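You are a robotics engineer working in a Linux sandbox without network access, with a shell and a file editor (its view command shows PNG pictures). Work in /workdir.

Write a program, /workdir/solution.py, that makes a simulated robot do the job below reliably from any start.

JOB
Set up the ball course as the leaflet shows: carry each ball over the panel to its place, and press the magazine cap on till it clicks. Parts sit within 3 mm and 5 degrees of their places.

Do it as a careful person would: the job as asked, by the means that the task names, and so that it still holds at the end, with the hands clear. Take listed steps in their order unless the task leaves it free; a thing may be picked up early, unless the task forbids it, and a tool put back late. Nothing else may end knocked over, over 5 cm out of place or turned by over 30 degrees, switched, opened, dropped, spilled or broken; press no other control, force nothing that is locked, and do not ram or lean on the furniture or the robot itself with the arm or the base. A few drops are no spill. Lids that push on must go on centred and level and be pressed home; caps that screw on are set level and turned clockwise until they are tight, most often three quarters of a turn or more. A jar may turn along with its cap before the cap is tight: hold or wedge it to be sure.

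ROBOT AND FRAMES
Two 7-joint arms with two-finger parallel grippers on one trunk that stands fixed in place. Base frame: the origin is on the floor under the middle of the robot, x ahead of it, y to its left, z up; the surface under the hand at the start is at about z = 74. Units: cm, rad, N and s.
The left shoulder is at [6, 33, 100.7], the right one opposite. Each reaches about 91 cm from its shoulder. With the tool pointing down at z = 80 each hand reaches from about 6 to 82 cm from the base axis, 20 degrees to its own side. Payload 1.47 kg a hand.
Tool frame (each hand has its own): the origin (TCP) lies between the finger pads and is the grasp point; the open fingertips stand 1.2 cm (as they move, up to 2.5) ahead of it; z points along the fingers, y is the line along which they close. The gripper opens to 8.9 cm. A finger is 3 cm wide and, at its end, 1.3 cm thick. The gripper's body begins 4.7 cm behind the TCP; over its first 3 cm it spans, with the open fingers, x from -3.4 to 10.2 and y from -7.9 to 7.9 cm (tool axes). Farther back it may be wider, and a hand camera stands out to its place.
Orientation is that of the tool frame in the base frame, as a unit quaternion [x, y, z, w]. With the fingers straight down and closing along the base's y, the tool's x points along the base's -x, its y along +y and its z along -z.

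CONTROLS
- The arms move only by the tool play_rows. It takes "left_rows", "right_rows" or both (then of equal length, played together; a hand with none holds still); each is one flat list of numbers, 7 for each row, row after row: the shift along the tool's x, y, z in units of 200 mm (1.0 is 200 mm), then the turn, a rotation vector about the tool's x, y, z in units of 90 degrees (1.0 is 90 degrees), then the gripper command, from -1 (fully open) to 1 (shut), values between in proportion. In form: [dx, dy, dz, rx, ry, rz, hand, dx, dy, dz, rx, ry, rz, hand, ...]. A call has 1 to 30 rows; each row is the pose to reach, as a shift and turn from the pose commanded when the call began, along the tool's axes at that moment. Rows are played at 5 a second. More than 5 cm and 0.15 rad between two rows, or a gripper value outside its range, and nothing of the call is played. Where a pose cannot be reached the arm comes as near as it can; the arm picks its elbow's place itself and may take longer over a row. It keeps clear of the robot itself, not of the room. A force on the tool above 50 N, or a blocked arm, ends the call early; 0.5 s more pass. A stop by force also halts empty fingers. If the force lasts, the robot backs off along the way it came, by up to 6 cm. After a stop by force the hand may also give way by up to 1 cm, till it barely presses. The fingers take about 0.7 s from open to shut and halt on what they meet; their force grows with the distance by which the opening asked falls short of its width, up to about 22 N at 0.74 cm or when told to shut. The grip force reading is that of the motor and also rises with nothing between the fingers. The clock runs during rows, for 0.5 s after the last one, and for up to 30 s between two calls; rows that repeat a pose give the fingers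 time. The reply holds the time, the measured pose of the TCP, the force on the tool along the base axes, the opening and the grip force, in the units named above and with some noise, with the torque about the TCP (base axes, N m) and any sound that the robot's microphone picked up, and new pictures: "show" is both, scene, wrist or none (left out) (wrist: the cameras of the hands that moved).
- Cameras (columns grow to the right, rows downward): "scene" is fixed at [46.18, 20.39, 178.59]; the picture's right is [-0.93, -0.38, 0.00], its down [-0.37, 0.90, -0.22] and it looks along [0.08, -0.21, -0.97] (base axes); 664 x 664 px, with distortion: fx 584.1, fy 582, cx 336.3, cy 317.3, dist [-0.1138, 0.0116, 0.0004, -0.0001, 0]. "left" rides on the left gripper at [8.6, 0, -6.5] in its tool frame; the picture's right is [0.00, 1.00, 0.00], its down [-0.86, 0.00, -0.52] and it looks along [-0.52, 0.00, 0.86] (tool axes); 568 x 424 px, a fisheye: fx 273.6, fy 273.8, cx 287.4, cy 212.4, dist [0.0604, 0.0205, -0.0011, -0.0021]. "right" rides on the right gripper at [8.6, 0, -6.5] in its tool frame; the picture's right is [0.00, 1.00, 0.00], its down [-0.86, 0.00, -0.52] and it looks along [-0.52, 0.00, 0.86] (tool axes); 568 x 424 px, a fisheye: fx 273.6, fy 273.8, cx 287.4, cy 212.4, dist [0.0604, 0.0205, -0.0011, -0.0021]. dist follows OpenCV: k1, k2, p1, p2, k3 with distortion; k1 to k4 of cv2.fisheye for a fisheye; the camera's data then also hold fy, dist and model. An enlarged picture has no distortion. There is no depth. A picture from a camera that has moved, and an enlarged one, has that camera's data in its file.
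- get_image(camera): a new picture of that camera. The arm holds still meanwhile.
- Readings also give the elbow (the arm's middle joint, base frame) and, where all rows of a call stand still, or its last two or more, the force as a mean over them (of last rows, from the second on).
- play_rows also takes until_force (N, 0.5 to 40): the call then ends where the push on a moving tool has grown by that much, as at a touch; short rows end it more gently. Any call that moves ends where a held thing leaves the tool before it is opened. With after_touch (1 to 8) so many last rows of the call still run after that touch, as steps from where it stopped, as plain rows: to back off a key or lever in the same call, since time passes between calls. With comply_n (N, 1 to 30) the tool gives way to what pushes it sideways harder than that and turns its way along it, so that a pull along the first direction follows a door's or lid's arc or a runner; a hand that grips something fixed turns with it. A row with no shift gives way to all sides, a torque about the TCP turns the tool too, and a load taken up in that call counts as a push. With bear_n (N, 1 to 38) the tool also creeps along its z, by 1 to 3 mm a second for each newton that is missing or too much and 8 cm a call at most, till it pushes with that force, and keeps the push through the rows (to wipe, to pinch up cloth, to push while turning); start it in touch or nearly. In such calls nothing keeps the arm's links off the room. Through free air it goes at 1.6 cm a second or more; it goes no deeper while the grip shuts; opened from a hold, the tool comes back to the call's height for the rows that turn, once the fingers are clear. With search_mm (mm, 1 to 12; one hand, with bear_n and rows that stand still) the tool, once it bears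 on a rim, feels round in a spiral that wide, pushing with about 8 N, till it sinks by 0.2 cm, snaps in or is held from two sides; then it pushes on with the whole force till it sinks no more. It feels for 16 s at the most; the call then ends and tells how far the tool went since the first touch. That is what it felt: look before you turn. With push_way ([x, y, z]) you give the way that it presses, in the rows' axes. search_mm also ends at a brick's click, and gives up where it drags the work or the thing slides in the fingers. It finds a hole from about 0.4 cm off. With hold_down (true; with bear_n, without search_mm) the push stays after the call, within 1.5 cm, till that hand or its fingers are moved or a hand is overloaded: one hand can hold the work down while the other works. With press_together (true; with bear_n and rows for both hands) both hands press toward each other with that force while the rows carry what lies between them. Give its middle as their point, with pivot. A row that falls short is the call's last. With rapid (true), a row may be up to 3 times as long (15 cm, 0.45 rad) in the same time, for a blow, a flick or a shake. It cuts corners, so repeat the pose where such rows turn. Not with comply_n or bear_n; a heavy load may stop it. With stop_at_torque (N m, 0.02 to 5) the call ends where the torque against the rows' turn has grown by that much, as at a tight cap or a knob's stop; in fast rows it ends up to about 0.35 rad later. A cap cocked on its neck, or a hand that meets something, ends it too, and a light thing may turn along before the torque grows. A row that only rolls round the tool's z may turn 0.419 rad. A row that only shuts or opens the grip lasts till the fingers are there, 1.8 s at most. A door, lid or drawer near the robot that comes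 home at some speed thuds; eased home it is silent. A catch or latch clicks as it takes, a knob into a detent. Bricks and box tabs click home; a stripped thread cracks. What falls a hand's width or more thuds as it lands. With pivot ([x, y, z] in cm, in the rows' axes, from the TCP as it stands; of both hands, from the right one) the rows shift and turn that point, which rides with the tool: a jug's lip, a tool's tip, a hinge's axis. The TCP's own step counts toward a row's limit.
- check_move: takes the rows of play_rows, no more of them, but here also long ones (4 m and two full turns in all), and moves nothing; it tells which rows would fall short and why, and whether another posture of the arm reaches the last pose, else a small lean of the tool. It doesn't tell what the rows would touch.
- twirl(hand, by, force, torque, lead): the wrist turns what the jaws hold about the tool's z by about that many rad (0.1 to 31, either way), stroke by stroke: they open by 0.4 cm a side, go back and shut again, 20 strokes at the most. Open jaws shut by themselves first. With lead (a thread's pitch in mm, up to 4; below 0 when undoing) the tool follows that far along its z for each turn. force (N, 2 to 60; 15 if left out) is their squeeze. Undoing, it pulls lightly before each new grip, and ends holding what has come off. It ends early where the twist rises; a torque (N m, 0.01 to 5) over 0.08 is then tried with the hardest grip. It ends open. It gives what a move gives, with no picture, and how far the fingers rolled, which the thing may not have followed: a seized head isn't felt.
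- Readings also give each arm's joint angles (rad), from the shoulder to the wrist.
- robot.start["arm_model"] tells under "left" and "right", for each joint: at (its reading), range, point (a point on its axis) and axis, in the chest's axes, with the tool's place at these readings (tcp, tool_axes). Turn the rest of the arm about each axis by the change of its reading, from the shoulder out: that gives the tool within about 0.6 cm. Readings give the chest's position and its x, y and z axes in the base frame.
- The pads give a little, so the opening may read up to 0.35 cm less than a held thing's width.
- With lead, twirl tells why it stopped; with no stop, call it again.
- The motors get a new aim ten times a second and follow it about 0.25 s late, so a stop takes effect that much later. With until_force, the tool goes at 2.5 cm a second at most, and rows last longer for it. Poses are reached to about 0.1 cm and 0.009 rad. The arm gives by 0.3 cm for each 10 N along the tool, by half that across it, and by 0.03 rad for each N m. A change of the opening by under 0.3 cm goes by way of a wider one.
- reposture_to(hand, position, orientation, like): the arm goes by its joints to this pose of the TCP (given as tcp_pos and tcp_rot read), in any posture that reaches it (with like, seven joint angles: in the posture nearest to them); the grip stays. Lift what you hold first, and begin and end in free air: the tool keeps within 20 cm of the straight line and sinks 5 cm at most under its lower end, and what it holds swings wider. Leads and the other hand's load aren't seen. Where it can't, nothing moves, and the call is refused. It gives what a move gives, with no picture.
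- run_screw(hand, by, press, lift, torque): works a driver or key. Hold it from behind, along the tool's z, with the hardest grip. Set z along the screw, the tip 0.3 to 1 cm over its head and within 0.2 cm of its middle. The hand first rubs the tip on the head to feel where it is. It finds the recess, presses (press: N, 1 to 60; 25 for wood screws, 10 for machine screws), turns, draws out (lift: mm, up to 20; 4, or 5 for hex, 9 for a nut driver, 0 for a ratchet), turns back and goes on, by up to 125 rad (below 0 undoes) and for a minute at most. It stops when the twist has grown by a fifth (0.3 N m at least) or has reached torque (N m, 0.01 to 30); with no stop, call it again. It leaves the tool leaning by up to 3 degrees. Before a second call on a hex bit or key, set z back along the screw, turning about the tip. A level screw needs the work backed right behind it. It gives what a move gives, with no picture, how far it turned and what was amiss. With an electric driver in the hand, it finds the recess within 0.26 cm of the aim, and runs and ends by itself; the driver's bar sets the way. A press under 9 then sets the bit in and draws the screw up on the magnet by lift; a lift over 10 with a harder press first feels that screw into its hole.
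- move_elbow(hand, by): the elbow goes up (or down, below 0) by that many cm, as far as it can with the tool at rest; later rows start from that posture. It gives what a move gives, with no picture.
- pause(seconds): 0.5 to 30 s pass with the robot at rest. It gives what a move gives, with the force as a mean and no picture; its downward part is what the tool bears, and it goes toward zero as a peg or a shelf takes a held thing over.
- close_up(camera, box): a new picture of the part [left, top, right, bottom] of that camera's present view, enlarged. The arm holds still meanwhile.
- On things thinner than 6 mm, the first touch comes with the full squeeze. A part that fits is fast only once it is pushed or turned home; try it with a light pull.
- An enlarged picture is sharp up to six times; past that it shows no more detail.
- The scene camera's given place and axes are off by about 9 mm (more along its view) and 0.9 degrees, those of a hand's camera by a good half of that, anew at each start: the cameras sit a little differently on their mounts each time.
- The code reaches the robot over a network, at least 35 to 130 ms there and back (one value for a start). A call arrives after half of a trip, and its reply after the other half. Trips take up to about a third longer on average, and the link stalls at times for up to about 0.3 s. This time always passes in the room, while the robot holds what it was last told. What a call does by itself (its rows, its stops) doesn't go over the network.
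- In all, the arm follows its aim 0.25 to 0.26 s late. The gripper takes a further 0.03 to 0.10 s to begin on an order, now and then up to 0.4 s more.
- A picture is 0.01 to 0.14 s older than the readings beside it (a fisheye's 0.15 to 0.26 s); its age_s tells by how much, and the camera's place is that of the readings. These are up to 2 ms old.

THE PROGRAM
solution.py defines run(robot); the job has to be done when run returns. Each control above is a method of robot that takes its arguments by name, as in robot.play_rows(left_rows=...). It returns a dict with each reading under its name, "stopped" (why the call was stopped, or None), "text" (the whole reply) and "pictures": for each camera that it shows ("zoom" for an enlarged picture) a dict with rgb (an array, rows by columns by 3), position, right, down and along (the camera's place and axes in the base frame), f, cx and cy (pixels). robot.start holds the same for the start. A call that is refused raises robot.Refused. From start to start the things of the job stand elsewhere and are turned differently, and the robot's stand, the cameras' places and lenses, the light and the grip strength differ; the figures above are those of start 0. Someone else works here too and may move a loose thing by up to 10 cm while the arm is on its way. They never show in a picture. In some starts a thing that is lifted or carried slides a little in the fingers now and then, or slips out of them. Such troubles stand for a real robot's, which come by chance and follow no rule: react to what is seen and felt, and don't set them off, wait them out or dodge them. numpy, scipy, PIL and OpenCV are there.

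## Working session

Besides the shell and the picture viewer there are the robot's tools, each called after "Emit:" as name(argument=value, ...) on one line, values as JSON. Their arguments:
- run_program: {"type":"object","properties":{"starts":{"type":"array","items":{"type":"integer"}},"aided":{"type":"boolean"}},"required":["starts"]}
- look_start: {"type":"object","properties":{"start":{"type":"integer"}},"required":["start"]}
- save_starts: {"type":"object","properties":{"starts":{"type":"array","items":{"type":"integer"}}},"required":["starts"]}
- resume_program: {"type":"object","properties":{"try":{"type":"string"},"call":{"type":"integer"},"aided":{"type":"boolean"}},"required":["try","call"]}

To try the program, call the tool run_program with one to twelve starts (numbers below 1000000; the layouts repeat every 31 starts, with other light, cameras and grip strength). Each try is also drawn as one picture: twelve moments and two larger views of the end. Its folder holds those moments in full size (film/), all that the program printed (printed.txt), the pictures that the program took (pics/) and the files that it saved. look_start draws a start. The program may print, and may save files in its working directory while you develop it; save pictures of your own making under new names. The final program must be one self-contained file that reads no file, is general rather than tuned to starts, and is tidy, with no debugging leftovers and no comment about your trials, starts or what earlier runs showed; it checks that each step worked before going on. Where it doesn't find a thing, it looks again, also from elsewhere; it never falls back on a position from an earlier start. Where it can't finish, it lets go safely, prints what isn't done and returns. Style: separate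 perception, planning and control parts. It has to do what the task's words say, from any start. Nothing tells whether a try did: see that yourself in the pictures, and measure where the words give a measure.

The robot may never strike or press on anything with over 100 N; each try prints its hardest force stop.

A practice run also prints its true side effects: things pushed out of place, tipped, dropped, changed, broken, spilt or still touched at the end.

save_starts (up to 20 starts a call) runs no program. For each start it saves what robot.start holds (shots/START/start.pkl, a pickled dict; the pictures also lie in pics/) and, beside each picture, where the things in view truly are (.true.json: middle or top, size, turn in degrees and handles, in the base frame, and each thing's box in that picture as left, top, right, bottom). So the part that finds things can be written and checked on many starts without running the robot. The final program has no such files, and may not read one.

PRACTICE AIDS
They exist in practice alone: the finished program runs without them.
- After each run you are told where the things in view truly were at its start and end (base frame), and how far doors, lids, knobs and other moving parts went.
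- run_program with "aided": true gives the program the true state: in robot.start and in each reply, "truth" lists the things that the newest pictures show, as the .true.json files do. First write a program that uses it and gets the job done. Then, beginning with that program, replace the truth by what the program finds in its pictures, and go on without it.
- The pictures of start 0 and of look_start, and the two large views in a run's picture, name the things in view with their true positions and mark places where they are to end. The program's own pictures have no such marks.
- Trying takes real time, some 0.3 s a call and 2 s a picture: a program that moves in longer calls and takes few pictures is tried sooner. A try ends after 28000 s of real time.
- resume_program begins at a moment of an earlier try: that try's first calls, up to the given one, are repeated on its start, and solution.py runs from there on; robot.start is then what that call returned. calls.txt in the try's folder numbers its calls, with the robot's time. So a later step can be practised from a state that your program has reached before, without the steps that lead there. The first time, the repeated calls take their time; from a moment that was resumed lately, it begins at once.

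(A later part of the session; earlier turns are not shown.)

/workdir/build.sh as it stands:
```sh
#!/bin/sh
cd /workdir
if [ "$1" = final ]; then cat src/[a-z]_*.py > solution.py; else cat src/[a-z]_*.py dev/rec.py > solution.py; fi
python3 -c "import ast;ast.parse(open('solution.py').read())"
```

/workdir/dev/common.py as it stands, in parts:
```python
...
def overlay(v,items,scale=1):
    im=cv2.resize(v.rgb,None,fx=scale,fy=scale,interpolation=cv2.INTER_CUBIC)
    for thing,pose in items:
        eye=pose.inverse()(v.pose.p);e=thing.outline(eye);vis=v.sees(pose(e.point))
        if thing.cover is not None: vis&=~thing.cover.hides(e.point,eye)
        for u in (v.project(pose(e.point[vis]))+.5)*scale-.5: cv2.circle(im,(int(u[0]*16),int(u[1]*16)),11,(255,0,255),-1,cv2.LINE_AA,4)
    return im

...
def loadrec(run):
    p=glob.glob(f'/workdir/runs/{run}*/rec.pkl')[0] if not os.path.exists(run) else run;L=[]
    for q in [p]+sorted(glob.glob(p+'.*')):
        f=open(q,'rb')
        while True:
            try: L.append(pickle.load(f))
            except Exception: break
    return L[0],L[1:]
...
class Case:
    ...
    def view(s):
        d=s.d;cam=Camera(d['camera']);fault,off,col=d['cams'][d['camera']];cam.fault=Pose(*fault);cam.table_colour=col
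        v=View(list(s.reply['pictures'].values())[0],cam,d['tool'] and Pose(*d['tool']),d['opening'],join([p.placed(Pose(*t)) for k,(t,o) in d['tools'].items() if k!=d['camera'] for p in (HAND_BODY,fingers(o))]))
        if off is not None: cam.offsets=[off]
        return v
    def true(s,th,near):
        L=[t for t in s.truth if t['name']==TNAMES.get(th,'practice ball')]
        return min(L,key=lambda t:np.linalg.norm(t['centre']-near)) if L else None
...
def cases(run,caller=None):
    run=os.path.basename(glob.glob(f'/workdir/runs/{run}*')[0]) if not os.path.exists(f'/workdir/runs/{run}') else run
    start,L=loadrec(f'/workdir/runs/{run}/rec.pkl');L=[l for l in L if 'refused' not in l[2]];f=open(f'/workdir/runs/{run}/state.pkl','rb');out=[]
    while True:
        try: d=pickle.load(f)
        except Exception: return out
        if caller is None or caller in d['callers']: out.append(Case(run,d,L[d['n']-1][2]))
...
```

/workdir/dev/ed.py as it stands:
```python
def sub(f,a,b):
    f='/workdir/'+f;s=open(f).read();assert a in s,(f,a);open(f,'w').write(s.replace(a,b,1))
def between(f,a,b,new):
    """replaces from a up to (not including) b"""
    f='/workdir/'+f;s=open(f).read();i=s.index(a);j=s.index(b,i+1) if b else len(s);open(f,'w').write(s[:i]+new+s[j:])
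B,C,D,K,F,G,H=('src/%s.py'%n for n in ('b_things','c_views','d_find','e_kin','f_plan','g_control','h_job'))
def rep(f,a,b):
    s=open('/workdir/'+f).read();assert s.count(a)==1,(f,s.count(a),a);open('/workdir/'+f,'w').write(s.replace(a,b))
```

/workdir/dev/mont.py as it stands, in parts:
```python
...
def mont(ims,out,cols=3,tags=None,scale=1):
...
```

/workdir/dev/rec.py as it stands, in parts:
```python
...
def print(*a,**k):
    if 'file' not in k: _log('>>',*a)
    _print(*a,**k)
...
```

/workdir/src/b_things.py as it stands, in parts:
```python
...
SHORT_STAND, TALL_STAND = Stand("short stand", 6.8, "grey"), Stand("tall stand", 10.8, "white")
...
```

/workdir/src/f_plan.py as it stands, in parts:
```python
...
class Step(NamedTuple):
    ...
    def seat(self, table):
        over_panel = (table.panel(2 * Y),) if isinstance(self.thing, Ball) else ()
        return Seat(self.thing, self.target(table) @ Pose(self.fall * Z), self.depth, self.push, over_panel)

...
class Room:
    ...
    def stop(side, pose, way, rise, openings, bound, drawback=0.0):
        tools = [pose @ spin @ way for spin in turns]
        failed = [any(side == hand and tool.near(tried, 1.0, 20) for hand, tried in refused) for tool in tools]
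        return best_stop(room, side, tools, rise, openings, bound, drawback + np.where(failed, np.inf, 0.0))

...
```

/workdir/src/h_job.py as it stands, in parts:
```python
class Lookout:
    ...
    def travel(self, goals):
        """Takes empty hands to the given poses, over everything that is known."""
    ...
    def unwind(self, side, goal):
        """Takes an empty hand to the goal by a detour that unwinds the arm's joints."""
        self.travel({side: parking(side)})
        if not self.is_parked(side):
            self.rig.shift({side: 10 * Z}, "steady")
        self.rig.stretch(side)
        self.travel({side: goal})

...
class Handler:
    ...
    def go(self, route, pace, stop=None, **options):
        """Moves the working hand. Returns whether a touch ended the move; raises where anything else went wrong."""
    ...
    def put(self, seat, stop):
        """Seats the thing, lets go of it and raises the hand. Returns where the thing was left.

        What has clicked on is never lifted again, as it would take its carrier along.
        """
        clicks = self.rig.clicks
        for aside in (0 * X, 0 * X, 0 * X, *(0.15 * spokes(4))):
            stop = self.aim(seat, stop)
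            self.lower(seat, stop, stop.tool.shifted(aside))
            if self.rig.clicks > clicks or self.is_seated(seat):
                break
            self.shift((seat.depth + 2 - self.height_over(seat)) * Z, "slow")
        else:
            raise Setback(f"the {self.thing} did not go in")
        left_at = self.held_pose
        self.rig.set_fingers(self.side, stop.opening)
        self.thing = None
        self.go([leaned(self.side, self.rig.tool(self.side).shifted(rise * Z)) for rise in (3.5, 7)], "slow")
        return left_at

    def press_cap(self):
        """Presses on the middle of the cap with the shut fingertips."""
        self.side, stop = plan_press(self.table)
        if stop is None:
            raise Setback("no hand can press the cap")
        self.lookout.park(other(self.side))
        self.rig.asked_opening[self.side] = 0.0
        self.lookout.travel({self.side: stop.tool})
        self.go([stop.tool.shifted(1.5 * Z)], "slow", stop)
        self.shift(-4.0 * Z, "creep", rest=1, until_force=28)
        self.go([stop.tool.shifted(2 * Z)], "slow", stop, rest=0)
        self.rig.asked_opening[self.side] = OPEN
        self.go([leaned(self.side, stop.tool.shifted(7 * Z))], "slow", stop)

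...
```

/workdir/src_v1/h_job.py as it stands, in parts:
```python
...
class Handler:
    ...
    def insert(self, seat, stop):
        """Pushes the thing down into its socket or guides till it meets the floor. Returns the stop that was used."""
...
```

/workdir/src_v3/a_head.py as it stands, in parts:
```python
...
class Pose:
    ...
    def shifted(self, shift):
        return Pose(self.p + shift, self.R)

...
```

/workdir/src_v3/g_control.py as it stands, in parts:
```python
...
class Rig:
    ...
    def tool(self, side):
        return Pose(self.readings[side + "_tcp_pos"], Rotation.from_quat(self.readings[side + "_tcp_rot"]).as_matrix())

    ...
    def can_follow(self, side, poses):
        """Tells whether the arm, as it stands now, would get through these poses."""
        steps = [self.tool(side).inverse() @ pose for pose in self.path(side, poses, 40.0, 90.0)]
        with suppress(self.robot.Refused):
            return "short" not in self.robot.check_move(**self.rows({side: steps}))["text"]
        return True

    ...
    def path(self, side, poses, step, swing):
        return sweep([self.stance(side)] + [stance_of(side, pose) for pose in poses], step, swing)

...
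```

Emit:
run_program(starts=[234,218,219,220,222,223,224,226,228,229,230,233], aided=true)

```text
start 234: the program ran to its end; ended at 462 s after 303 calls; force stops 0; side effects: none; picture: runs/034_start234/film.png
truly, at the start (base frame, cm): magazine tube middle [60.5, 39.0, 80.1], turned -169.0 degrees; tall ball stand middle [38.2, 33.6, 79.4], turned -175.0 degrees; short ball stand middle [56.5, 24.1, 77.4], turned -146.0 degrees; hurdle plate middle [26.3, 18.5, 79.0], turned -100.0 degrees; practice ball middle [42.5, -4.6, 75.9], turned -117.0 degrees; practice ball middle [32.6, 1.5, 75.9], turned -95.0 degrees; practice ball middle [56.0, 3.7, 75.9], turned 96.0 degrees; practice ball middle [38.9, -24.5, 75.9], turned -141.0 degrees; practice ball middle [29.4, -27.6, 75.9], turned -98.0 degrees; magazine cap middle [49.3, 46.2, 74.9], turned -49.0 degrees; ball rack middle [41.5, -13.5, 74.5], turned -90.0 degrees; ring binder middle [67.5, -42.0, 89.9], turned -90.0 degrees; parts rack middle [27.5, 25.4, 75.3], turned -100.0 degrees; leaflet middle [74.9, 10.2, 87.3], turned -88.0 degrees
truly, at the end (base frame, cm): magazine tube middle [45.5, 26.5, 83.7], turned 171.0 degrees; tall ball stand middle [49.5, 4.0, 82.8], turned 145.0 degrees; short ball stand middle [41.5, 4.0, 80.8], turned -176.0 degrees; hurdle plate middle [45.6, 15.0, 81.2], turned -180.0 degrees; practice ball middle [45.6, 26.5, 79.5], turned -48.0 degrees; practice ball middle [45.3, 26.5, 83.3], turned -79.0 degrees; practice ball middle [45.6, 26.5, 87.1], turned 74.0 degrees; practice ball middle [49.5, 4.0, 89.6], turned -161.0 degrees; practice ball middle [41.5, 4.0, 85.6], turned -68.0 degrees; magazine cap middle [45.5, 26.5, 89.9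], turned -90.0 degrees; parts rack middle [27.5, 25.4, 75.3], turned -100.0 degrees; ring binder middle [67.5, -42.0, 89.9], turned -90.0 degrees
The ball course is set up.
real 648 cpu 76

start 218: the program ran to its end; ended at 540 s after 354 calls; force stops 0; side effects: none; picture: runs/034_start218/film.png
truly, at the start (base frame, cm): magazine tube middle [78.4, 20.9, 80.1], turned 93.0 degrees; tall ball stand middle [58.5, 20.0, 79.4], turned 0.0 degrees; short ball stand middle [73.9, -0.2, 77.4], turned -23.0 degrees; hurdle plate middle [40.0, 4.8, 79.0], turned -97.0 degrees; practice ball middle [37.3, -22.8, 75.9], turned 115.0 degrees; practice ball middle [41.4, -7.3, 75.9], turned 67.0 degrees; practice ball middle [67.7, -18.8, 75.9], turned -108.0 degrees; practice ball middle [47.3, -32.7, 76.4], turned -32.0 degrees; practice ball middle [45.6, -47.0, 75.9], turned 47.0 degrees; magazine cap middle [56.0, 28.1, 74.9], turned 147.0 degrees; parts rack middle [40.9, 11.7, 75.3], turned -97.0 degrees; ball rack middle [52.7, -32.6, 74.5], turned -93.0 degrees
truly, at the end (base frame, cm): magazine tube middle [55.5, 6.6, 83.7], turned 73.0 degrees; tall ball stand middle [59.5, -16.0, 82.8], turned -30.0 degrees; short ball stand middle [51.5, -16.0, 80.8], turned -32.0 degrees; hurdle plate middle [55.5, -4.9, 81.2], turned -180.0 degrees; practice ball middle [55.7, 6.6, 79.5], turned 127.0 degrees; practice ball middle [55.4, 6.6, 83.3], turned 90.0 degrees; practice ball middle [55.7, 6.6, 87.1], turned -82.0 degrees; practice ball middle [59.5, -16.0, 89.6], turned -11.0 degrees; practice ball middle [51.5, -16.0, 85.6], turned 97.0 degrees; magazine cap middle [55.5, 6.6, 89.9], turned 115.0 degrees; ball rack middle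 [52.7, -32.6, 74.5], turned -93.0 degrees
Setback: the hurdle plate slipped out of the fingers.
The ball course is set up.
real 725 cpu 102

start 219: the program ran to its end; ended at 468 s after 298 calls; force stops 0; side effects: none; picture: runs/034_start219/film.png
truly, at the start (base frame, cm): magazine tube middle [71.0, 35.7, 80.1], turned -48.0 degrees; tall ball stand middle [67.8, 23.3, 79.4], turned -71.0 degrees; short ball stand middle [36.5, -14.5, 77.4], turned 28.0 degrees; hurdle plate middle [47.1, 13.0, 79.0], turned -90.0 degrees; practice ball middle [79.6, -13.5, 75.9], turned -167.0 degrees; practice ball middle [50.2, -10.4, 75.9], turned 29.0 degrees; practice ball middle [42.2, -26.4, 75.9], turned 44.0 degrees; practice ball middle [56.4, -23.5, 76.4], turned 11.0 degrees; practice ball middle [64.0, -37.1, 75.9], turned 30.0 degrees; magazine cap middle [58.1, 36.2, 74.9], turned 90.0 degrees; parts rack middle [47.0, 20.0, 75.3], turned -90.0 degrees; ball rack middle [56.5, -23.5, 74.5], turned -90.0 degrees
truly, at the end (base frame, cm): magazine tube middle [60.6, 16.5, 83.7], turned -68.0 degrees; tall ball stand middle [64.5, -5.9, 82.8], turned -121.0 degrees; short ball stand middle [56.5, -6.0, 80.8], turned 27.0 degrees; hurdle plate middle [60.5, 5.0, 81.2], turned 0.0 degrees; practice ball middle [60.6, 16.4, 79.5], turned -139.0 degrees; practice ball middle [60.5, 16.6, 83.3], turned -1.0 degrees; practice ball middle [64.5, -5.9, 89.6], turned -39.0 degrees; practice ball middle [56.5, -6.0, 85.6], turned 59.0 degrees; magazine cap middle [60.6, 16.5, 89.9], turned 69.0 degrees
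The ball course is set up.
real 653 cpu 79

start 220: the program ran to its end; ended at 449 s after 288 calls; force stops 0; side effects: none; picture: runs/034_start220/film.png
truly, at the start (base frame, cm): magazine tube middle [63.7, 25.3, 80.1], turned -6.0 degrees; tall ball stand middle [39.2, 36.6, 79.4], turned 46.0 degrees; short ball stand middle [45.6, -7.4, 77.4], turned -132.0 degrees; hurdle plate middle [39.1, 19.6, 79.0], turned -115.0 degrees; practice ball middle [40.3, -30.0, 75.9], turned 165.0 degrees; practice ball middle [36.5, -2.7, 75.9], turned -146.0 degrees; practice ball middle [69.0, -10.2, 75.9], turned -99.0 degrees; practice ball middle [69.7, -27.3, 76.4], turned -91.0 degrees; practice ball middle [50.4, -37.5, 75.9], turned -15.0 degrees; magazine cap middle [60.5, 41.7, 74.9], turned -88.0 degrees; parts rack middle [42.0, 25.9, 75.3], turned -115.0 degrees; ball rack middle [60.0, -22.0, 74.5], turned -81.0 degrees; ring binder middle [77.5, -52.0, 89.9], turned -90.0 degrees
truly, at the end (base frame, cm): magazine tube middle [55.5, 16.5, 83.7], turned -12.0 degrees; tall ball stand middle [59.5, -6.0, 82.8], turned -1.0 degrees; short ball stand middle [51.5, -6.0, 80.8], turned -133.0 degrees; hurdle plate middle [55.6, 5.1, 81.2], turned -180.0 degrees; practice ball middle [55.4, 16.4, 79.5], turned -154.0 degrees; practice ball middle [59.5, -6.0, 89.6], turned -41.0 degrees; practice ball middle [51.5, -6.0, 85.6], turned 24.0 degrees; magazine cap middle [55.5, 16.5, 89.9], turned -119.0 degrees; parts rack middle [42.0, 25.9, 75.3], turned -115.0 degrees
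The ball course is set up.
real 645 cpu 81

start 222: the program ran to its end; ended at 445 s after 296 calls; force stops 0; side effects: none; picture: runs/034_start222/film.png
truly, at the start (base frame, cm): magazine tube middle [49.0, 21.8, 80.1], turned 41.0 degrees; tall ball stand middle [46.4, -12.3, 79.4], turned 55.0 degrees; short ball stand middle [37.9, 11.3, 78.2], turned -180.0 degrees; hurdle plate middle [40.8, -0.9, 79.0], turned -90.0 degrees; practice ball middle [35.6, -19.3, 75.9], turned 80.0 degrees; practice ball middle [67.4, -22.8, 75.9], turned -79.0 degrees; practice ball middle [48.2, -28.7, 76.4], turned -16.0 degrees; practice ball middle [43.2, -44.3, 75.9], turned -117.0 degrees; practice ball middle [62.5, -43.7, 75.9], turned 59.0 degrees; magazine cap middle [75.3, 22.9, 74.9], turned 2.0 degrees; parts rack middle [40.8, 6.1, 75.3], turned -90.0 degrees; ball rack middle [50.6, -31.3, 74.5], turned -101.0 degrees
truly, at the end (base frame, cm): magazine tube middle [55.4, 6.5, 83.7], turned 21.0 degrees; tall ball stand middle [59.5, -16.0, 82.8], turned 85.0 degrees; short ball stand middle [51.5, -16.0, 80.8], turned 120.0 degrees; hurdle plate middle [55.6, -4.9, 81.2], turned -180.0 degrees; practice ball middle [55.6, 6.6, 79.5], turned 112.0 degrees; practice ball middle [55.3, 6.5, 83.3], turned -21.0 degrees; practice ball middle [59.5, -16.0, 89.6], turned -88.0 degrees; practice ball middle [51.5, -16.0, 85.6], turned 89.0 degrees; magazine cap middle [55.4, 6.5, 89.9], turned -9.0 degrees; ball rack middle [50.6, -31.3, 74.5], turned -101.0 degrees
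The ball course is set up.
real 641 cpu 74

start 223: the program ran to its end; ended at 537 s after 343 calls; force stops 0; side effects: none; picture: runs/034_start223/film.png
truly, at the start (base frame, cm): magazine tube middle [42.6, 27.8, 80.1], turned -96.0 degrees; tall ball stand middle [34.5, 28.7, 79.4], turned -93.0 degrees; short ball stand middle [50.7, 24.8, 77.4], turned -142.0 degrees; hurdle plate middle [38.1, 2.1, 79.0], turned -95.0 degrees; practice ball middle [39.9, -8.7, 75.9], turned -89.0 degrees; practice ball middle [33.5, -12.1, 75.9], turned -79.0 degrees; practice ball middle [64.2, -10.9, 75.9], turned 28.0 degrees; practice ball middle [32.5, -22.6, 75.9], turned 173.0 degrees; practice ball middle [41.0, -44.8, 75.9], turned 117.0 degrees; magazine cap middle [61.0, 22.9, 74.9], turned -120.0 degrees; parts rack middle [38.6, 9.1, 75.3], turned -95.0 degrees; ball rack middle [46.5, -28.5, 74.5], turned -90.0 degrees; leaflet middle [80.1, 11.2, 87.3], turned -92.0 degrees
truly, at the end (base frame, cm): magazine tube middle [50.5, 11.5, 83.7], turned -112.0 degrees; tall ball stand middle [54.5, -11.0, 82.8], turned -122.0 degrees; short ball stand middle [46.5, -11.0, 80.8], turned 171.0 degrees; hurdle plate middle [50.5, 0.0, 81.2], turned -180.0 degrees; practice ball middle [50.4, 11.5, 79.5], turned -32.0 degrees; practice ball middle [50.7, 11.5, 83.3], turned -61.0 degrees; practice ball middle [54.5, -11.0, 89.6], turned 173.0 degrees; practice ball middle [46.5, -11.0, 85.6], turned 147.0 degrees; magazine cap middle [50.5, 11.5, 89.9], turned -156.0 degrees; ball rack middle [46.5, -28.5, 74.5], turned -90.0 degrees
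Setback: the arm fell short of a pose.
Setback: the short stand does not show between the fingers.
The ball course is set up.
real 744 cpu 112

start 224: the program ran to its end; ended at 489 s after 316 calls; force stops 0; side effects: none; picture: runs/034_start224/film.png
truly, at the start (base frame, cm): magazine tube middle [66.3, -4.3, 80.1], turned 176.0 degrees; tall ball stand middle [43.7, 33.8, 79.4], turned -93.0 degrees; short ball stand middle [38.3, -10.5, 77.4], turned 5.0 degrees; hurdle plate middle [41.1, 3.4, 79.0], turned -94.0 degrees; practice ball middle [37.0, -22.8, 75.9], turned 6.0 degrees; practice ball middle [50.3, -43.1, 75.9], turned -155.0 degrees; practice ball middle [67.0, -27.4, 75.9], turned -133.0 degrees; practice ball middle [41.8, -46.6, 75.9], turned -158.0 degrees; practice ball middle [45.0, -18.5, 75.9], turned 144.0 degrees; magazine cap middle [64.6, 15.0, 74.9], turned 64.0 degrees; parts rack middle [41.5, 10.4, 75.3], turned -94.0 degrees; ball rack middle [51.5, -33.5, 74.5], turned -90.0 degrees
truly, at the end (base frame, cm): magazine tube middle [55.5, 6.5, 83.7], turned -163.0 degrees; tall ball stand middle [59.5, -16.0, 82.8], turned -133.0 degrees; short ball stand middle [51.5, -16.0, 80.8], turned -5.0 degrees; hurdle plate middle [55.5, -5.0, 81.2], turned -180.0 degrees; practice ball middle [55.6, 6.4, 79.5], turned 7.0 degrees; practice ball middle [55.4, 6.6, 83.3], turned -53.0 degrees; practice ball middle [59.5, -16.0, 89.6], turned -118.0 degrees; practice ball middle [51.5, -16.0, 85.6], turned 151.0 degrees; magazine cap middle [55.5, 6.5, 89.9], turned 24.0 degrees; ball rack middle [51.5, -33.5, 74.5], turned -90.0 degrees
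The ball course is set up.
real 664 cpu 91

start 226: the program ran to its end; ended at 443 s after 293 calls; force stops 0; side effects: none; picture: runs/034_start226/film.png
truly, at the start (base frame, cm): magazine tube middle [55.9, 25.0, 80.1], turned 135.0 degrees; tall ball stand middle [47.2, 18.5, 79.4], turned 96.0 degrees; short ball stand middle [65.8, 36.7, 77.4], turned -57.0 degrees; hurdle plate middle [37.2, 8.4, 79.0], turned -90.0 degrees; practice ball middle [63.4, -38.4, 75.9], turned 139.0 degrees; practice ball middle [69.2, -6.0, 75.9], turned -139.0 degrees; practice ball middle [41.8, -10.8, 75.9], turned 61.0 degrees; practice ball middle [71.1, -26.7, 75.9], turned -114.0 degrees; practice ball middle [31.9, -3.3, 75.9], turned -158.0 degrees; magazine cap middle [47.3, 32.9, 74.9], turned 165.0 degrees; ball rack middle [51.5, -28.5, 74.5], turned -90.0 degrees; parts rack middle [37.2, 15.4, 75.3], turned -90.0 degrees
truly, at the end (base frame, cm): magazine tube middle [55.5, 11.5, 83.7], turned 125.0 degrees; tall ball stand middle [59.5, -11.0, 82.8], turned 36.0 degrees; short ball stand middle [51.5, -11.0, 80.8], turned -106.0 degrees; hurdle plate middle [55.5, 0.0, 81.2], turned 180.0 degrees; practice ball middle [55.4, 11.7, 79.5], turned -153.0 degrees; practice ball middle [55.5, 11.4, 83.3], turned -144.0 degrees; practice ball middle [59.5, -11.0, 89.6], turned -115.0 degrees; practice ball middle [51.5, -11.0, 85.6], turned 172.0 degrees; magazine cap middle [55.5, 11.5, 89.9], turned 146.0 degrees
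The ball course is set up.
real 613 cpu 66

start 228: the program ran to its end; ended at 432 s after 301 calls; force stops 0; side effects: none; picture: runs/034_start228/film.png
truly, at the start (base frame, cm): magazine tube middle [70.8, 35.3, 80.1], turned -38.0 degrees; tall ball stand middle [56.0, 1.9, 79.4], turned -118.0 degrees; short ball stand middle [57.8, 30.3, 77.4], turned -93.0 degrees; hurdle plate middle [49.5, 22.3, 79.0], turned -89.0 degrees; practice ball middle [45.2, -25.4, 75.9], turned -117.0 degrees; practice ball middle [65.0, -34.8, 75.9], turned 55.0 degrees; practice ball middle [45.4, -15.8, 75.9], turned 82.0 degrees; practice ball middle [75.0, -18.5, 75.9], turned -96.0 degrees; practice ball middle [44.8, 2.8, 75.9], turned 26.0 degrees; magazine cap middle [69.5, 44.1, 74.9], turned 50.0 degrees; parts rack middle [49.3, 29.3, 75.3], turned -89.0 degrees; ball rack middle [61.5, -18.5, 74.5], turned -90.0 degrees
truly, at the end (base frame, cm): magazine tube middle [65.6, 21.5, 83.7], turned -45.0 degrees; tall ball stand middle [69.5, -1.0, 82.8], turned -77.0 degrees; short ball stand middle [61.5, -1.0, 80.8], turned -124.0 degrees; hurdle plate middle [65.6, 10.0, 81.2], turned 0.0 degrees; practice ball middle [65.6, 21.4, 79.5], turned -79.0 degrees; practice ball middle [65.5, 21.6, 83.3], turned 102.0 degrees; practice ball middle [69.5, -1.0, 89.6], turned -66.0 degrees; practice ball middle [61.5, -1.0, 85.6], turned 26.0 degrees; magazine cap middle [65.6, 21.5, 89.9], turned 20.0 degrees; parts rack middle [49.3, 29.3, 75.3], turned -89.0 degrees
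The ball course is set up.
real 579 cpu 62

start 229: the program ran to its end; ended at 517 s after 328 calls; force stops 0; side effects: none; picture: runs/034_start229/film.png
truly, at the start (base frame, cm): magazine tube middle [60.6, 40.4, 80.1], turned 102.0 degrees; tall ball stand middle [69.4, 11.6, 79.4], turned 93.0 degrees; short ball stand middle [54.7, 32.7, 77.4], turned -112.0 degrees; hurdle plate middle [44.3, 10.2, 79.0], turned -88.0 degrees; practice ball middle [65.0, -29.9, 76.4], turned -72.0 degrees; practice ball middle [40.2, -26.7, 75.9], turned -58.0 degrees; practice ball middle [40.6, -4.0, 75.9], turned 92.0 degrees; practice ball middle [50.3, -2.6, 75.9], turned 127.0 degrees; practice ball middle [48.6, -19.3, 75.9], turned 133.0 degrees; magazine cap middle [81.7, 21.4, 74.9], turned -155.0 degrees; parts rack middle [44.1, 17.2, 75.3], turned -88.0 degrees; ball rack middle [54.9, -31.6, 74.5], turned -91.0 degrees
truly, at the end (base frame, cm): magazine tube middle [60.4, 11.5, 83.7], turned 71.0 degrees; tall ball stand middle [64.5, -10.9, 82.8], turned 63.0 degrees; short ball stand middle [56.5, -11.0, 80.8], turned -152.0 degrees; hurdle plate middle [60.5, 0.0, 81.2], turned -180.0 degrees; practice ball middle [60.3, 11.6, 79.5], turned -36.0 degrees; practice ball middle [60.5, 11.4, 83.3], turned -31.0 degrees; practice ball middle [64.5, -10.9, 89.6], turned 157.0 degrees; practice ball middle [56.5, -11.0, 85.6], turned 153.0 degrees; magazine cap middle [60.4, 11.5, 89.9], turned 173.0 degrees
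Setback: the hurdle plate slipped out of the fingers.
The ball course is set up.
real 725 cpu 104

start 230: the program ran to its end; ended at 546 s after 347 calls; force stops 0; side effects: none; picture: runs/034_start230/film.png
truly, at the start (base frame, cm): magazine tube middle [76.4, 7.8, 80.1], turned 104.0 degrees; tall ball stand middle [55.8, -23.1, 79.4], turned 100.0 degrees; short ball stand middle [58.5, 15.7, 77.4], turned -35.0 degrees; hurdle plate middle [50.1, -0.7, 79.0], turned -84.0 degrees; practice ball middle [77.8, -32.2, 75.9], turned 60.0 degrees; practice ball middle [45.6, -35.7, 75.9], turned 12.0 degrees; practice ball middle [45.9, -27.7, 75.9], turned -110.0 degrees; practice ball middle [63.7, -49.8, 75.9], turned -108.0 degrees; practice ball middle [46.2, -12.0, 75.9], turned -76.0 degrees; magazine cap middle [76.2, 19.7, 74.9], turned 128.0 degrees; ball rack middle [61.5, -38.5, 74.5], turned -90.0 degrees; parts rack middle [49.4, 6.3, 75.3], turned -84.0 degrees
truly, at the end (base frame, cm): magazine tube middle [65.5, 1.6, 83.7], turned 94.0 degrees; tall ball stand middle [69.5, -21.0, 82.8], turned 100.0 degrees; short ball stand middle [61.5, -21.0, 80.8], turned -134.0 degrees; hurdle plate middle [65.6, -10.0, 81.2], turned -180.0 degrees; practice ball middle [65.6, 1.7, 79.5], turned 89.0 degrees; practice ball middle [65.5, 1.4, 83.3], turned 35.0 degrees; practice ball middle [69.5, -21.0, 89.6], turned -28.0 degrees; practice ball middle [61.5, -21.0, 85.6], turned -86.0 degrees; magazine cap middle [65.5, 1.6, 89.9], turned 107.0 degrees
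Setback: no hand can take the short stand to its place.
The ball course is set up.
real 780 cpu 110

start 233: the program ran to its end; ended at 476 s after 284 calls; force stops 0; side effects: none; picture: runs/034_start233/film.png
truly, at the start (base frame, cm): magazine tube middle [41.6, 34.1, 80.1], turned -174.0 degrees; tall ball stand middle [53.0, 30.7, 79.4], turned 55.0 degrees; short ball stand middle [69.7, 9.8, 77.4], turned 79.0 degrees; hurdle plate middle [37.6, 4.9, 79.0], turned -101.0 degrees; practice ball middle [44.3, -16.4, 75.9], turned 54.0 degrees; practice ball middle [46.1, -31.1, 76.4], turned -89.0 degrees; practice ball middle [70.8, -4.4, 75.9], turned 171.0 degrees; practice ball middle [37.0, -6.2, 75.9], turned 92.0 degrees; practice ball middle [69.3, -11.8, 75.9], turned -171.0 degrees; magazine cap middle [49.5, 22.3, 74.9], turned 20.0 degrees; parts rack middle [39.0, 11.7, 75.3], turned -101.0 degrees; ball rack middle [55.2, -31.0, 74.5], turned -94.0 degrees
truly, at the end (base frame, cm): magazine tube middle [55.5, 11.5, 83.7], turned 167.0 degrees; tall ball stand middle [59.5, -11.0, 82.8], turned 10.0 degrees; short ball stand middle [51.5, -11.0, 80.8], turned 49.0 degrees; hurdle plate middle [55.6, 0.0, 81.2], turned -180.0 degrees; practice ball middle [55.6, 11.7, 79.5], turned 86.0 degrees; practice ball middle [55.4, 11.4, 83.3], turned -54.0 degrees; practice ball middle [59.5, -11.0, 89.6], turned 62.0 degrees; practice ball middle [51.5, -11.0, 85.6], turned -151.0 degrees; magazine cap middle [55.5, 11.5, 89.9], turned 73.0 degrees
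The ball course is set up.
real 720 cpu 109
```

```bash
cd /workdir; grep -B10 -A6 "Setback" runs/034_start223/dev.log | grep -v " 9v" | cut -c1-190; echo ======; grep -B14 -A30 "Setback" runs/034_start230/dev.log | grep -v " 9v" | cut -c1-190
```

```text
157 245    ex cap 1vz 0.83 0.97 [-0.4  0.1 -0.5] [-10.   8.   0.] at [60.86 22.96 77.07] TERR [-0.3  0.7 -0.3] t0
157 245   grip [-0.12  0.    2.49] [-0.4 -0.   0.5] [  0. -10.   0.] open 5.52
160 253   watch right [ 56. -10.  98. 105.  61.   0.]
162 253    ex cap 2vz 0.90 0.68 [0.2 0.1 0.6] [-5.  8.  0.] at [50.38 11.7  92.74] TERR [-0.2  0.   0.4] t1
162 253    ex cap 2vz 0.90 0.68 [0.2 0.1 0.6] [-5.  8.  0.] at [50.38 11.7  92.74] TERR [-0.2  0.   0.4] t1
162 253   grip [-0.11  0.    2.43] [ 0.1  0.  -0.6] [-0. -4.  0.] open 5.52
164 257   over [ 0.2  0.4 12.1] F [-0.4  0.5  0.3]
165 262    call play_rows snap 
165 262    TRUE slide cap [-1.3  0.5 -8.1] tilt 1 at [50.6, 11.4, 89.9] open 5.44
169 265    ex cap 2vz 0.32 1.00 [-1.8  4.   2.9] [262.   4.   2.] at [50.55 11.78 88.49] TERR [ 0.5  0.5 -5.4] t0
173 272 >> Setback: the arm fell short of a pose.
--
192 295 PLAN short stand left 0.0 gap 1.94 [ 51.  25.  81. -10.   0.   0.] [ 47. -11.  85. -50.   0.  -0.]
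198 311    ex short stand 1v 0.83 0.20 [ 0.1  0.5 -0. ] [0. 0. 0.] at [50.76 24.9  74.  ] TERR [0.6 1.  0. ] t0
198 311    ex tall stand 1v 0.78 1.13 [ 1.2  0.  -0. ] [0. 0. 0.] at [34.6  28.71 74.  ] TERR [ 1.   0.1 -0. ] t0
200 315    ex short stand 1vz 0.82 0.75 [-1.4 -0.2 -0.4] [0. 9. 0.] at [50.62 24.88 73.96] TERR [-0.5  0.8 -0.4] t0
203 321    TRUE slide short stand [-0.6  1.3  8.1] tilt 4 at [50.6, 24.9, 79.6] open 4.18
204 321    ex short stand 1vz 0.19 0.92 [ 2.  -1.8  0.9] [-16.  -8.   0.] at [50.86 24.84 77.1 ] TERR [ 2.7 -0.1  9. ] t4
204 321    ex short stand 1vz 0.25 0.15 [-32.1   5.8  -5.2] [ 83. 475.   1.] at [47.46 25.6  76.49] TERR [-15.6   4.2  -1.1] t4
204 321    ex short stand 1vz 0.14 0.15 [-27.    4.8 -31.2] [ 69. 399.   1.] at [48.   25.49 76.29] TERR [-12.6   3.5  -2. ] t4
204 321 >> Setback: the short stand does not show between the fingers.
204 321   over [ 0.5  1.4 30.5] F [ 0.  -0.2 -0.4]
205 324    call play_rows None stopped in row 6 (left hand): the force on the tool changed by as much as was asked; the c
======
170 278   CANNOT right [58. 16. 81. 50. 14.  0.]
170 278 >> BEYOND pick
172 284 >> UNWIND right [ 0.1   0.   -0.1   1.71 -0.02  0.09  0.02]
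176 286    ex short stand 1v 0.90 0.38 [ 0.2  0.3 -0. ] [ 0. -0. -0.] at [58.5  15.83 74.  ] TERR [ 0.   1.3 -0. ] t0
178 291    ex short stand 1vz 0.03 0.07 [-6.3 -2.8 -0. ] [-0.  0.  0.] at [57.87 15.55 74.  ] TERR [-108.3   16.5   19. ] t77
179 291    ex short stand 1v 0.04 0.27 [-5.  -7.6  0. ] [-0. -0. -0.] at [58.   15.07 74.  ] TERR [-107.    11.7   19. ] t77
179 291 PLAN short stand right 0.8 gap 2.00 [58. 16. 81. 50. 14.  0.] [ 61. -21.  85.  10.  14.  -0.]
185 293    ex short stand 1v 0.00 0.07 [ 4.4 -4.4  0. ] [0. 0. 0.] at [58.94 15.39 74.  ] TERR [-97.6  14.9  19. ] t77
185 293    ex short stand 1v 0.15 0.25 [-23.1  -6.5  -0. ] [-0.  0. -0.] at [65.19 12.68 74.  ] TERR [-35.1 -12.2  19. ] t77
185 293    ex short stand 1v 0.10 0.99 [ 4.7 -7.1  0. ] [-0.  0.  0.] at [67.97 13.62 80.8 ] TERR [-7.3 -2.8 19. ] t77
185 293    ex short stand 1v 0.00 0.20 [-5.4 13.9  0. ] [-0. -0. -0.] at [65.47 -1.78 83.8 ] TERR [ -32.3 -156.8   49. ] t77
185 293    ex short stand 1v 0.49 1.61 [ 3.5  5.4 -0. ] [ -0.  -0. -40.] at [71.04 16.47 74.77] TERR [1.1 1.3 0.4] t77
185 293 MOVED [short stand]
185 293 PLAN short stand NONE
185 293 >> Setback: no hand can take the short stand to its place.
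204 322 CLEAR short stand [61.49 19.99 73.99]
204 322 PLAN short stand left 5.8 gap 0.79 [  67.   12.   77. -132.   -7.   10.] [ 61.  20.  81. -10.  70.   0.]
210 345    ex short stand 1v 0.75 1.40 [-0.7 -0.6 -0. ] [0. 0. 4.] at [71.02 16.23 74.77] TERR [ 0.1 -0.5  0.4] t77
212 350    ex short stand 1vz 0.84 0.83 [ 0.5  0.1 -0.2] [-11.   9.  -4.] at [71.06 16.24 74.75] TERR [ 0.6 -0.2  0.7] t77
216 357    ex short stand 1vz 0.91 0.21 [0.1 0.6 0.5] [12. -6. 16.] at [71.08 16.27 77.82] TERR [ 0.9 -0.3 -0. ] t77
216 357    ex short stand 1vz 0.49 0.35 [  2.1  -2.3 -15.6] [-148.  134.  -33.] at [71.28 15.97 76.21] TERR [ 3.4 -0.3 -9.4] t77
216 357   grip [-5.8 -0.   3.2] [-0.6  0.  -0.5] [ -0. -15.   0.] open 4.17
220 371   watch right [55. -2. 93. 75. 71.  0.]
222 371    ex short stand 2vz 0.91 0.41 [ 1.6  0.7 -0.3] [ -0. -18.  -0.] at [61.52 19.96 78.95] TERR [ 0.3  1.3 -0.5] t1
222 371    ex short stand 2vz 0.86 0.44 [ 1.7  1.3 -0.7] [ 17. -12.  -0.] at [61.53 20.02 78.91] TERR [ 0.5  1.4 -1. ] t1
222 371   grip [-5.77 -0.    3.35] [ 0.3 -0.   1.5] [-0. 18.  0.] open 4.17
```

```bash
cd /workdir/dev; python3 - <<'E'
from common import *
s,L=loadrec('/workdir/runs/034_start223/rec.pkl');L=[l for l in L if 'refused' not in l[2]]
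for i in range(165,176):
    n,k,r=L[i]
    print(i+1,n,{a:(len(b)//7 if a.endswith('rows') else b) for a,b in k.items()},r.get('left_tcp_pos'),r.get('left_joint angles'),r.get('left_ft_force'),r.get('left_opening'),r.get('stopped'))
print(L[172][2]['text'][-400:])
C=[c for c in cases('034_start223') if c.n in (200,204)]
ims=[]
for c in C:
    ims.append(c.view.rgb)
    if c.thing:
        t=c.true(SHORT_STAND,c.view.tool.p);print(t)
        p=c.view.tool@c.grip
        ims.append(overlay(c.view,[(SHORT_STAND,p.shifted(t['centre']-p(SHORT_STAND.middle)))]))
mont(ims,'/workdir/v/a.png',3,None,1)
E
```

```text
166 play_rows {'left_rows': 2} [50.78, 11.36, 90.63] [0.199, 0.152, 0.262, 2.047, -0.045, 0.934, -0.031] [-0.3, 0.5, -0.8] 7.03 None
167 play_rows {'left_rows': 8} [50.7, 11.53, 96.77] [0.192, 0.087, 0.262, 1.941, -0.021, 1.112, -0.051] [0.3, 0.3, -0.3] 7.03 None
168 close_up {'camera': 'left', 'box': [216, 138, 361, 283]} None None None None None
169 close_up {'camera': 'right', 'box': [239, 68, 335, 164]} None None None None None
170 play_rows {'left_rows': 8, 'rapid': True} [30.07, 45.95, 109.77] [-0.175, -0.86, -0.234, 2.372, -0.12, 1.449, -0.333] [0.7, -0.6, -0.3] 7.03 None
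171 play_rows {'right_rows': 10, 'rapid': True} [30.06, 45.92, 109.79] [-0.175, -0.862, -0.232, 2.372, -0.12, 1.45, -0.333] [0.4, 0.3, 0.2] 7.03 None
172 play_rows {'right_rows': 5} [30.05, 45.93, 109.79] [-0.175, -0.862, -0.234, 2.372, -0.12, 1.45, -0.333] [-0.1, 0.1, -0.3] 7.03 None
173 play_rows {'right_rows': 5} [30.04, 45.92, 109.79] [-0.175, -0.862, -0.234, 2.372, -0.12, 1.45, -0.333] [0.6, -0.9, -0.4] 7.03 None
174 play_rows {'right_rows': 2} [30.04, 45.92, 109.79] [-0.175, -0.862, -0.234, 2.372, -0.12, 1.45, -0.333] [-0.1, 0.2, 1.2] 7.03 None
175 play_rows {'right_rows': 2} [30.04, 45.92, 109.79] [-0.175, -0.862, -0.234, 2.372, -0.12, 1.45, -0.333] [0.5, 0.1, 0.4] 7.03 None
176 play_rows {'right_rows': 10, 'rapid': True} [30.05, 45.91, 109.79] [-0.175, -0.862, -0.234, 2.372, -0.12, 1.45, -0.333] [0.2, -0.9, -0.2] 7.03 None
: [3.06, -1.136, -1.566, 1.386, -1.176, 1.59, 0.485]
right_elbow: [32.81, -29.83, 112.9]
right hand out of reach, approached as far as the arm can: row 1 (row 1: joint 1 at its end (1 is at the shoulder); short by 0.5 cm and 0.017 rad)
right joints allow a turn about the tool's z of: [2.443, -3.491]
chest position: [0.02, 0.02, 100.7]
chest axes: [[1.0, 0.0, 0.0], [0.0, 1.0, 0.0], [0.0, 0.0, 1.0]]
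{'name': 'short ball stand', 'centre': [50.6, 24.9, 79.6], 'size': [4.2, 4.2, 6.8], 'yaw': -141.0, 'tilt': 4, 'foot_top_z': [76.1, 83.2]}
```

View /workdir/v/a.png

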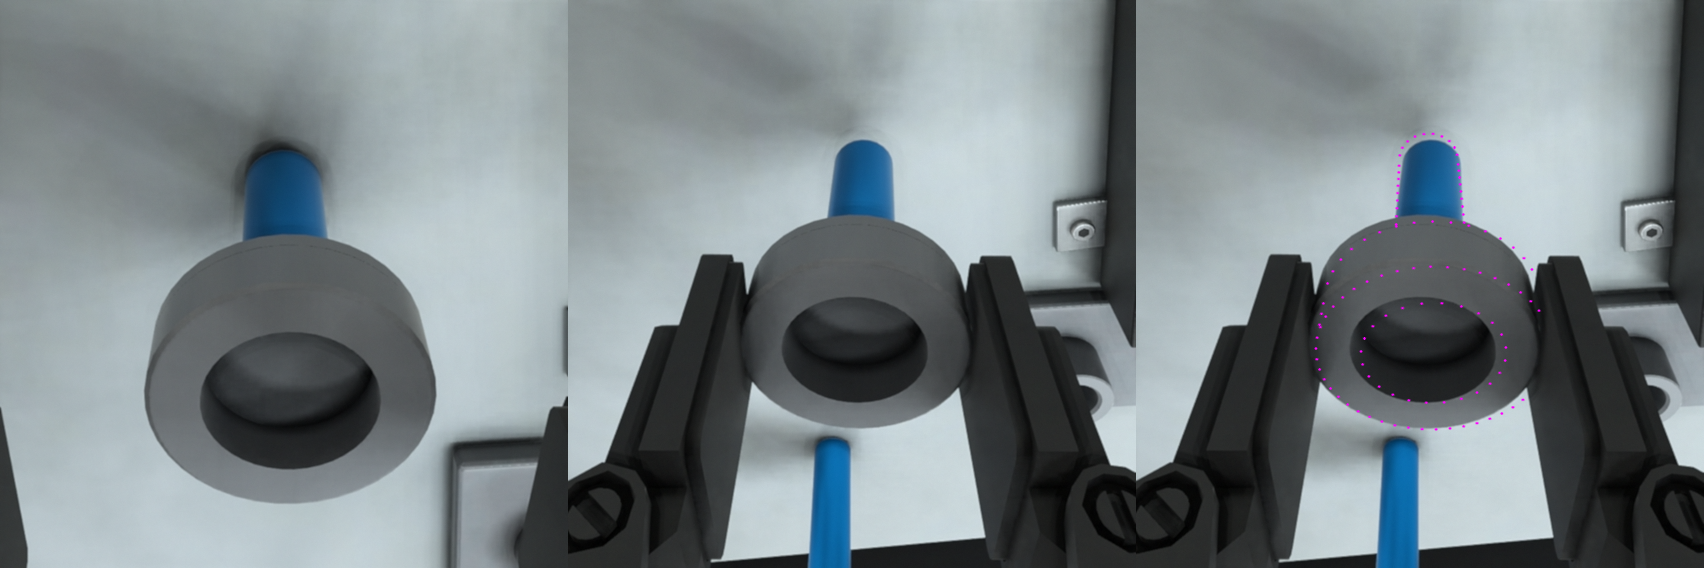

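```bash
cd /workdir/dev; cat > /tmp/e.py <<'E'
from ed import *
rep(H,'''        left_at = self.held_pose
        self.rig.set_fingers''','''        left_at = seat.pose if self.rig.clicks > clicks else self.held_pose
        self.rig.set_fingers''')
rep(H,'''        self.lookout.travel({self.side: stop.tool})
        self.go([stop.tool.shifted(1.5 * Z)], "slow", stop)
''','''        self.lookout.travel({self.side: stop.tool})
        if not self.rig.can_follow(self.side, [stop.tool]):
            self.lookout.unwind(self.side, stop.tool)
        self.go([stop.tool.shifted(1.5 * Z)], "slow", stop)
''')
E
python3 -c "import sys;sys.path.insert(0,'.');exec(open('/tmp/e.py').read())"; cd ..; ./build.sh; rm -rf runs/02[5-9]_*/rec.pkl* runs/03[0-1]_*/rec.pkl*
```

```text
(no output)
```

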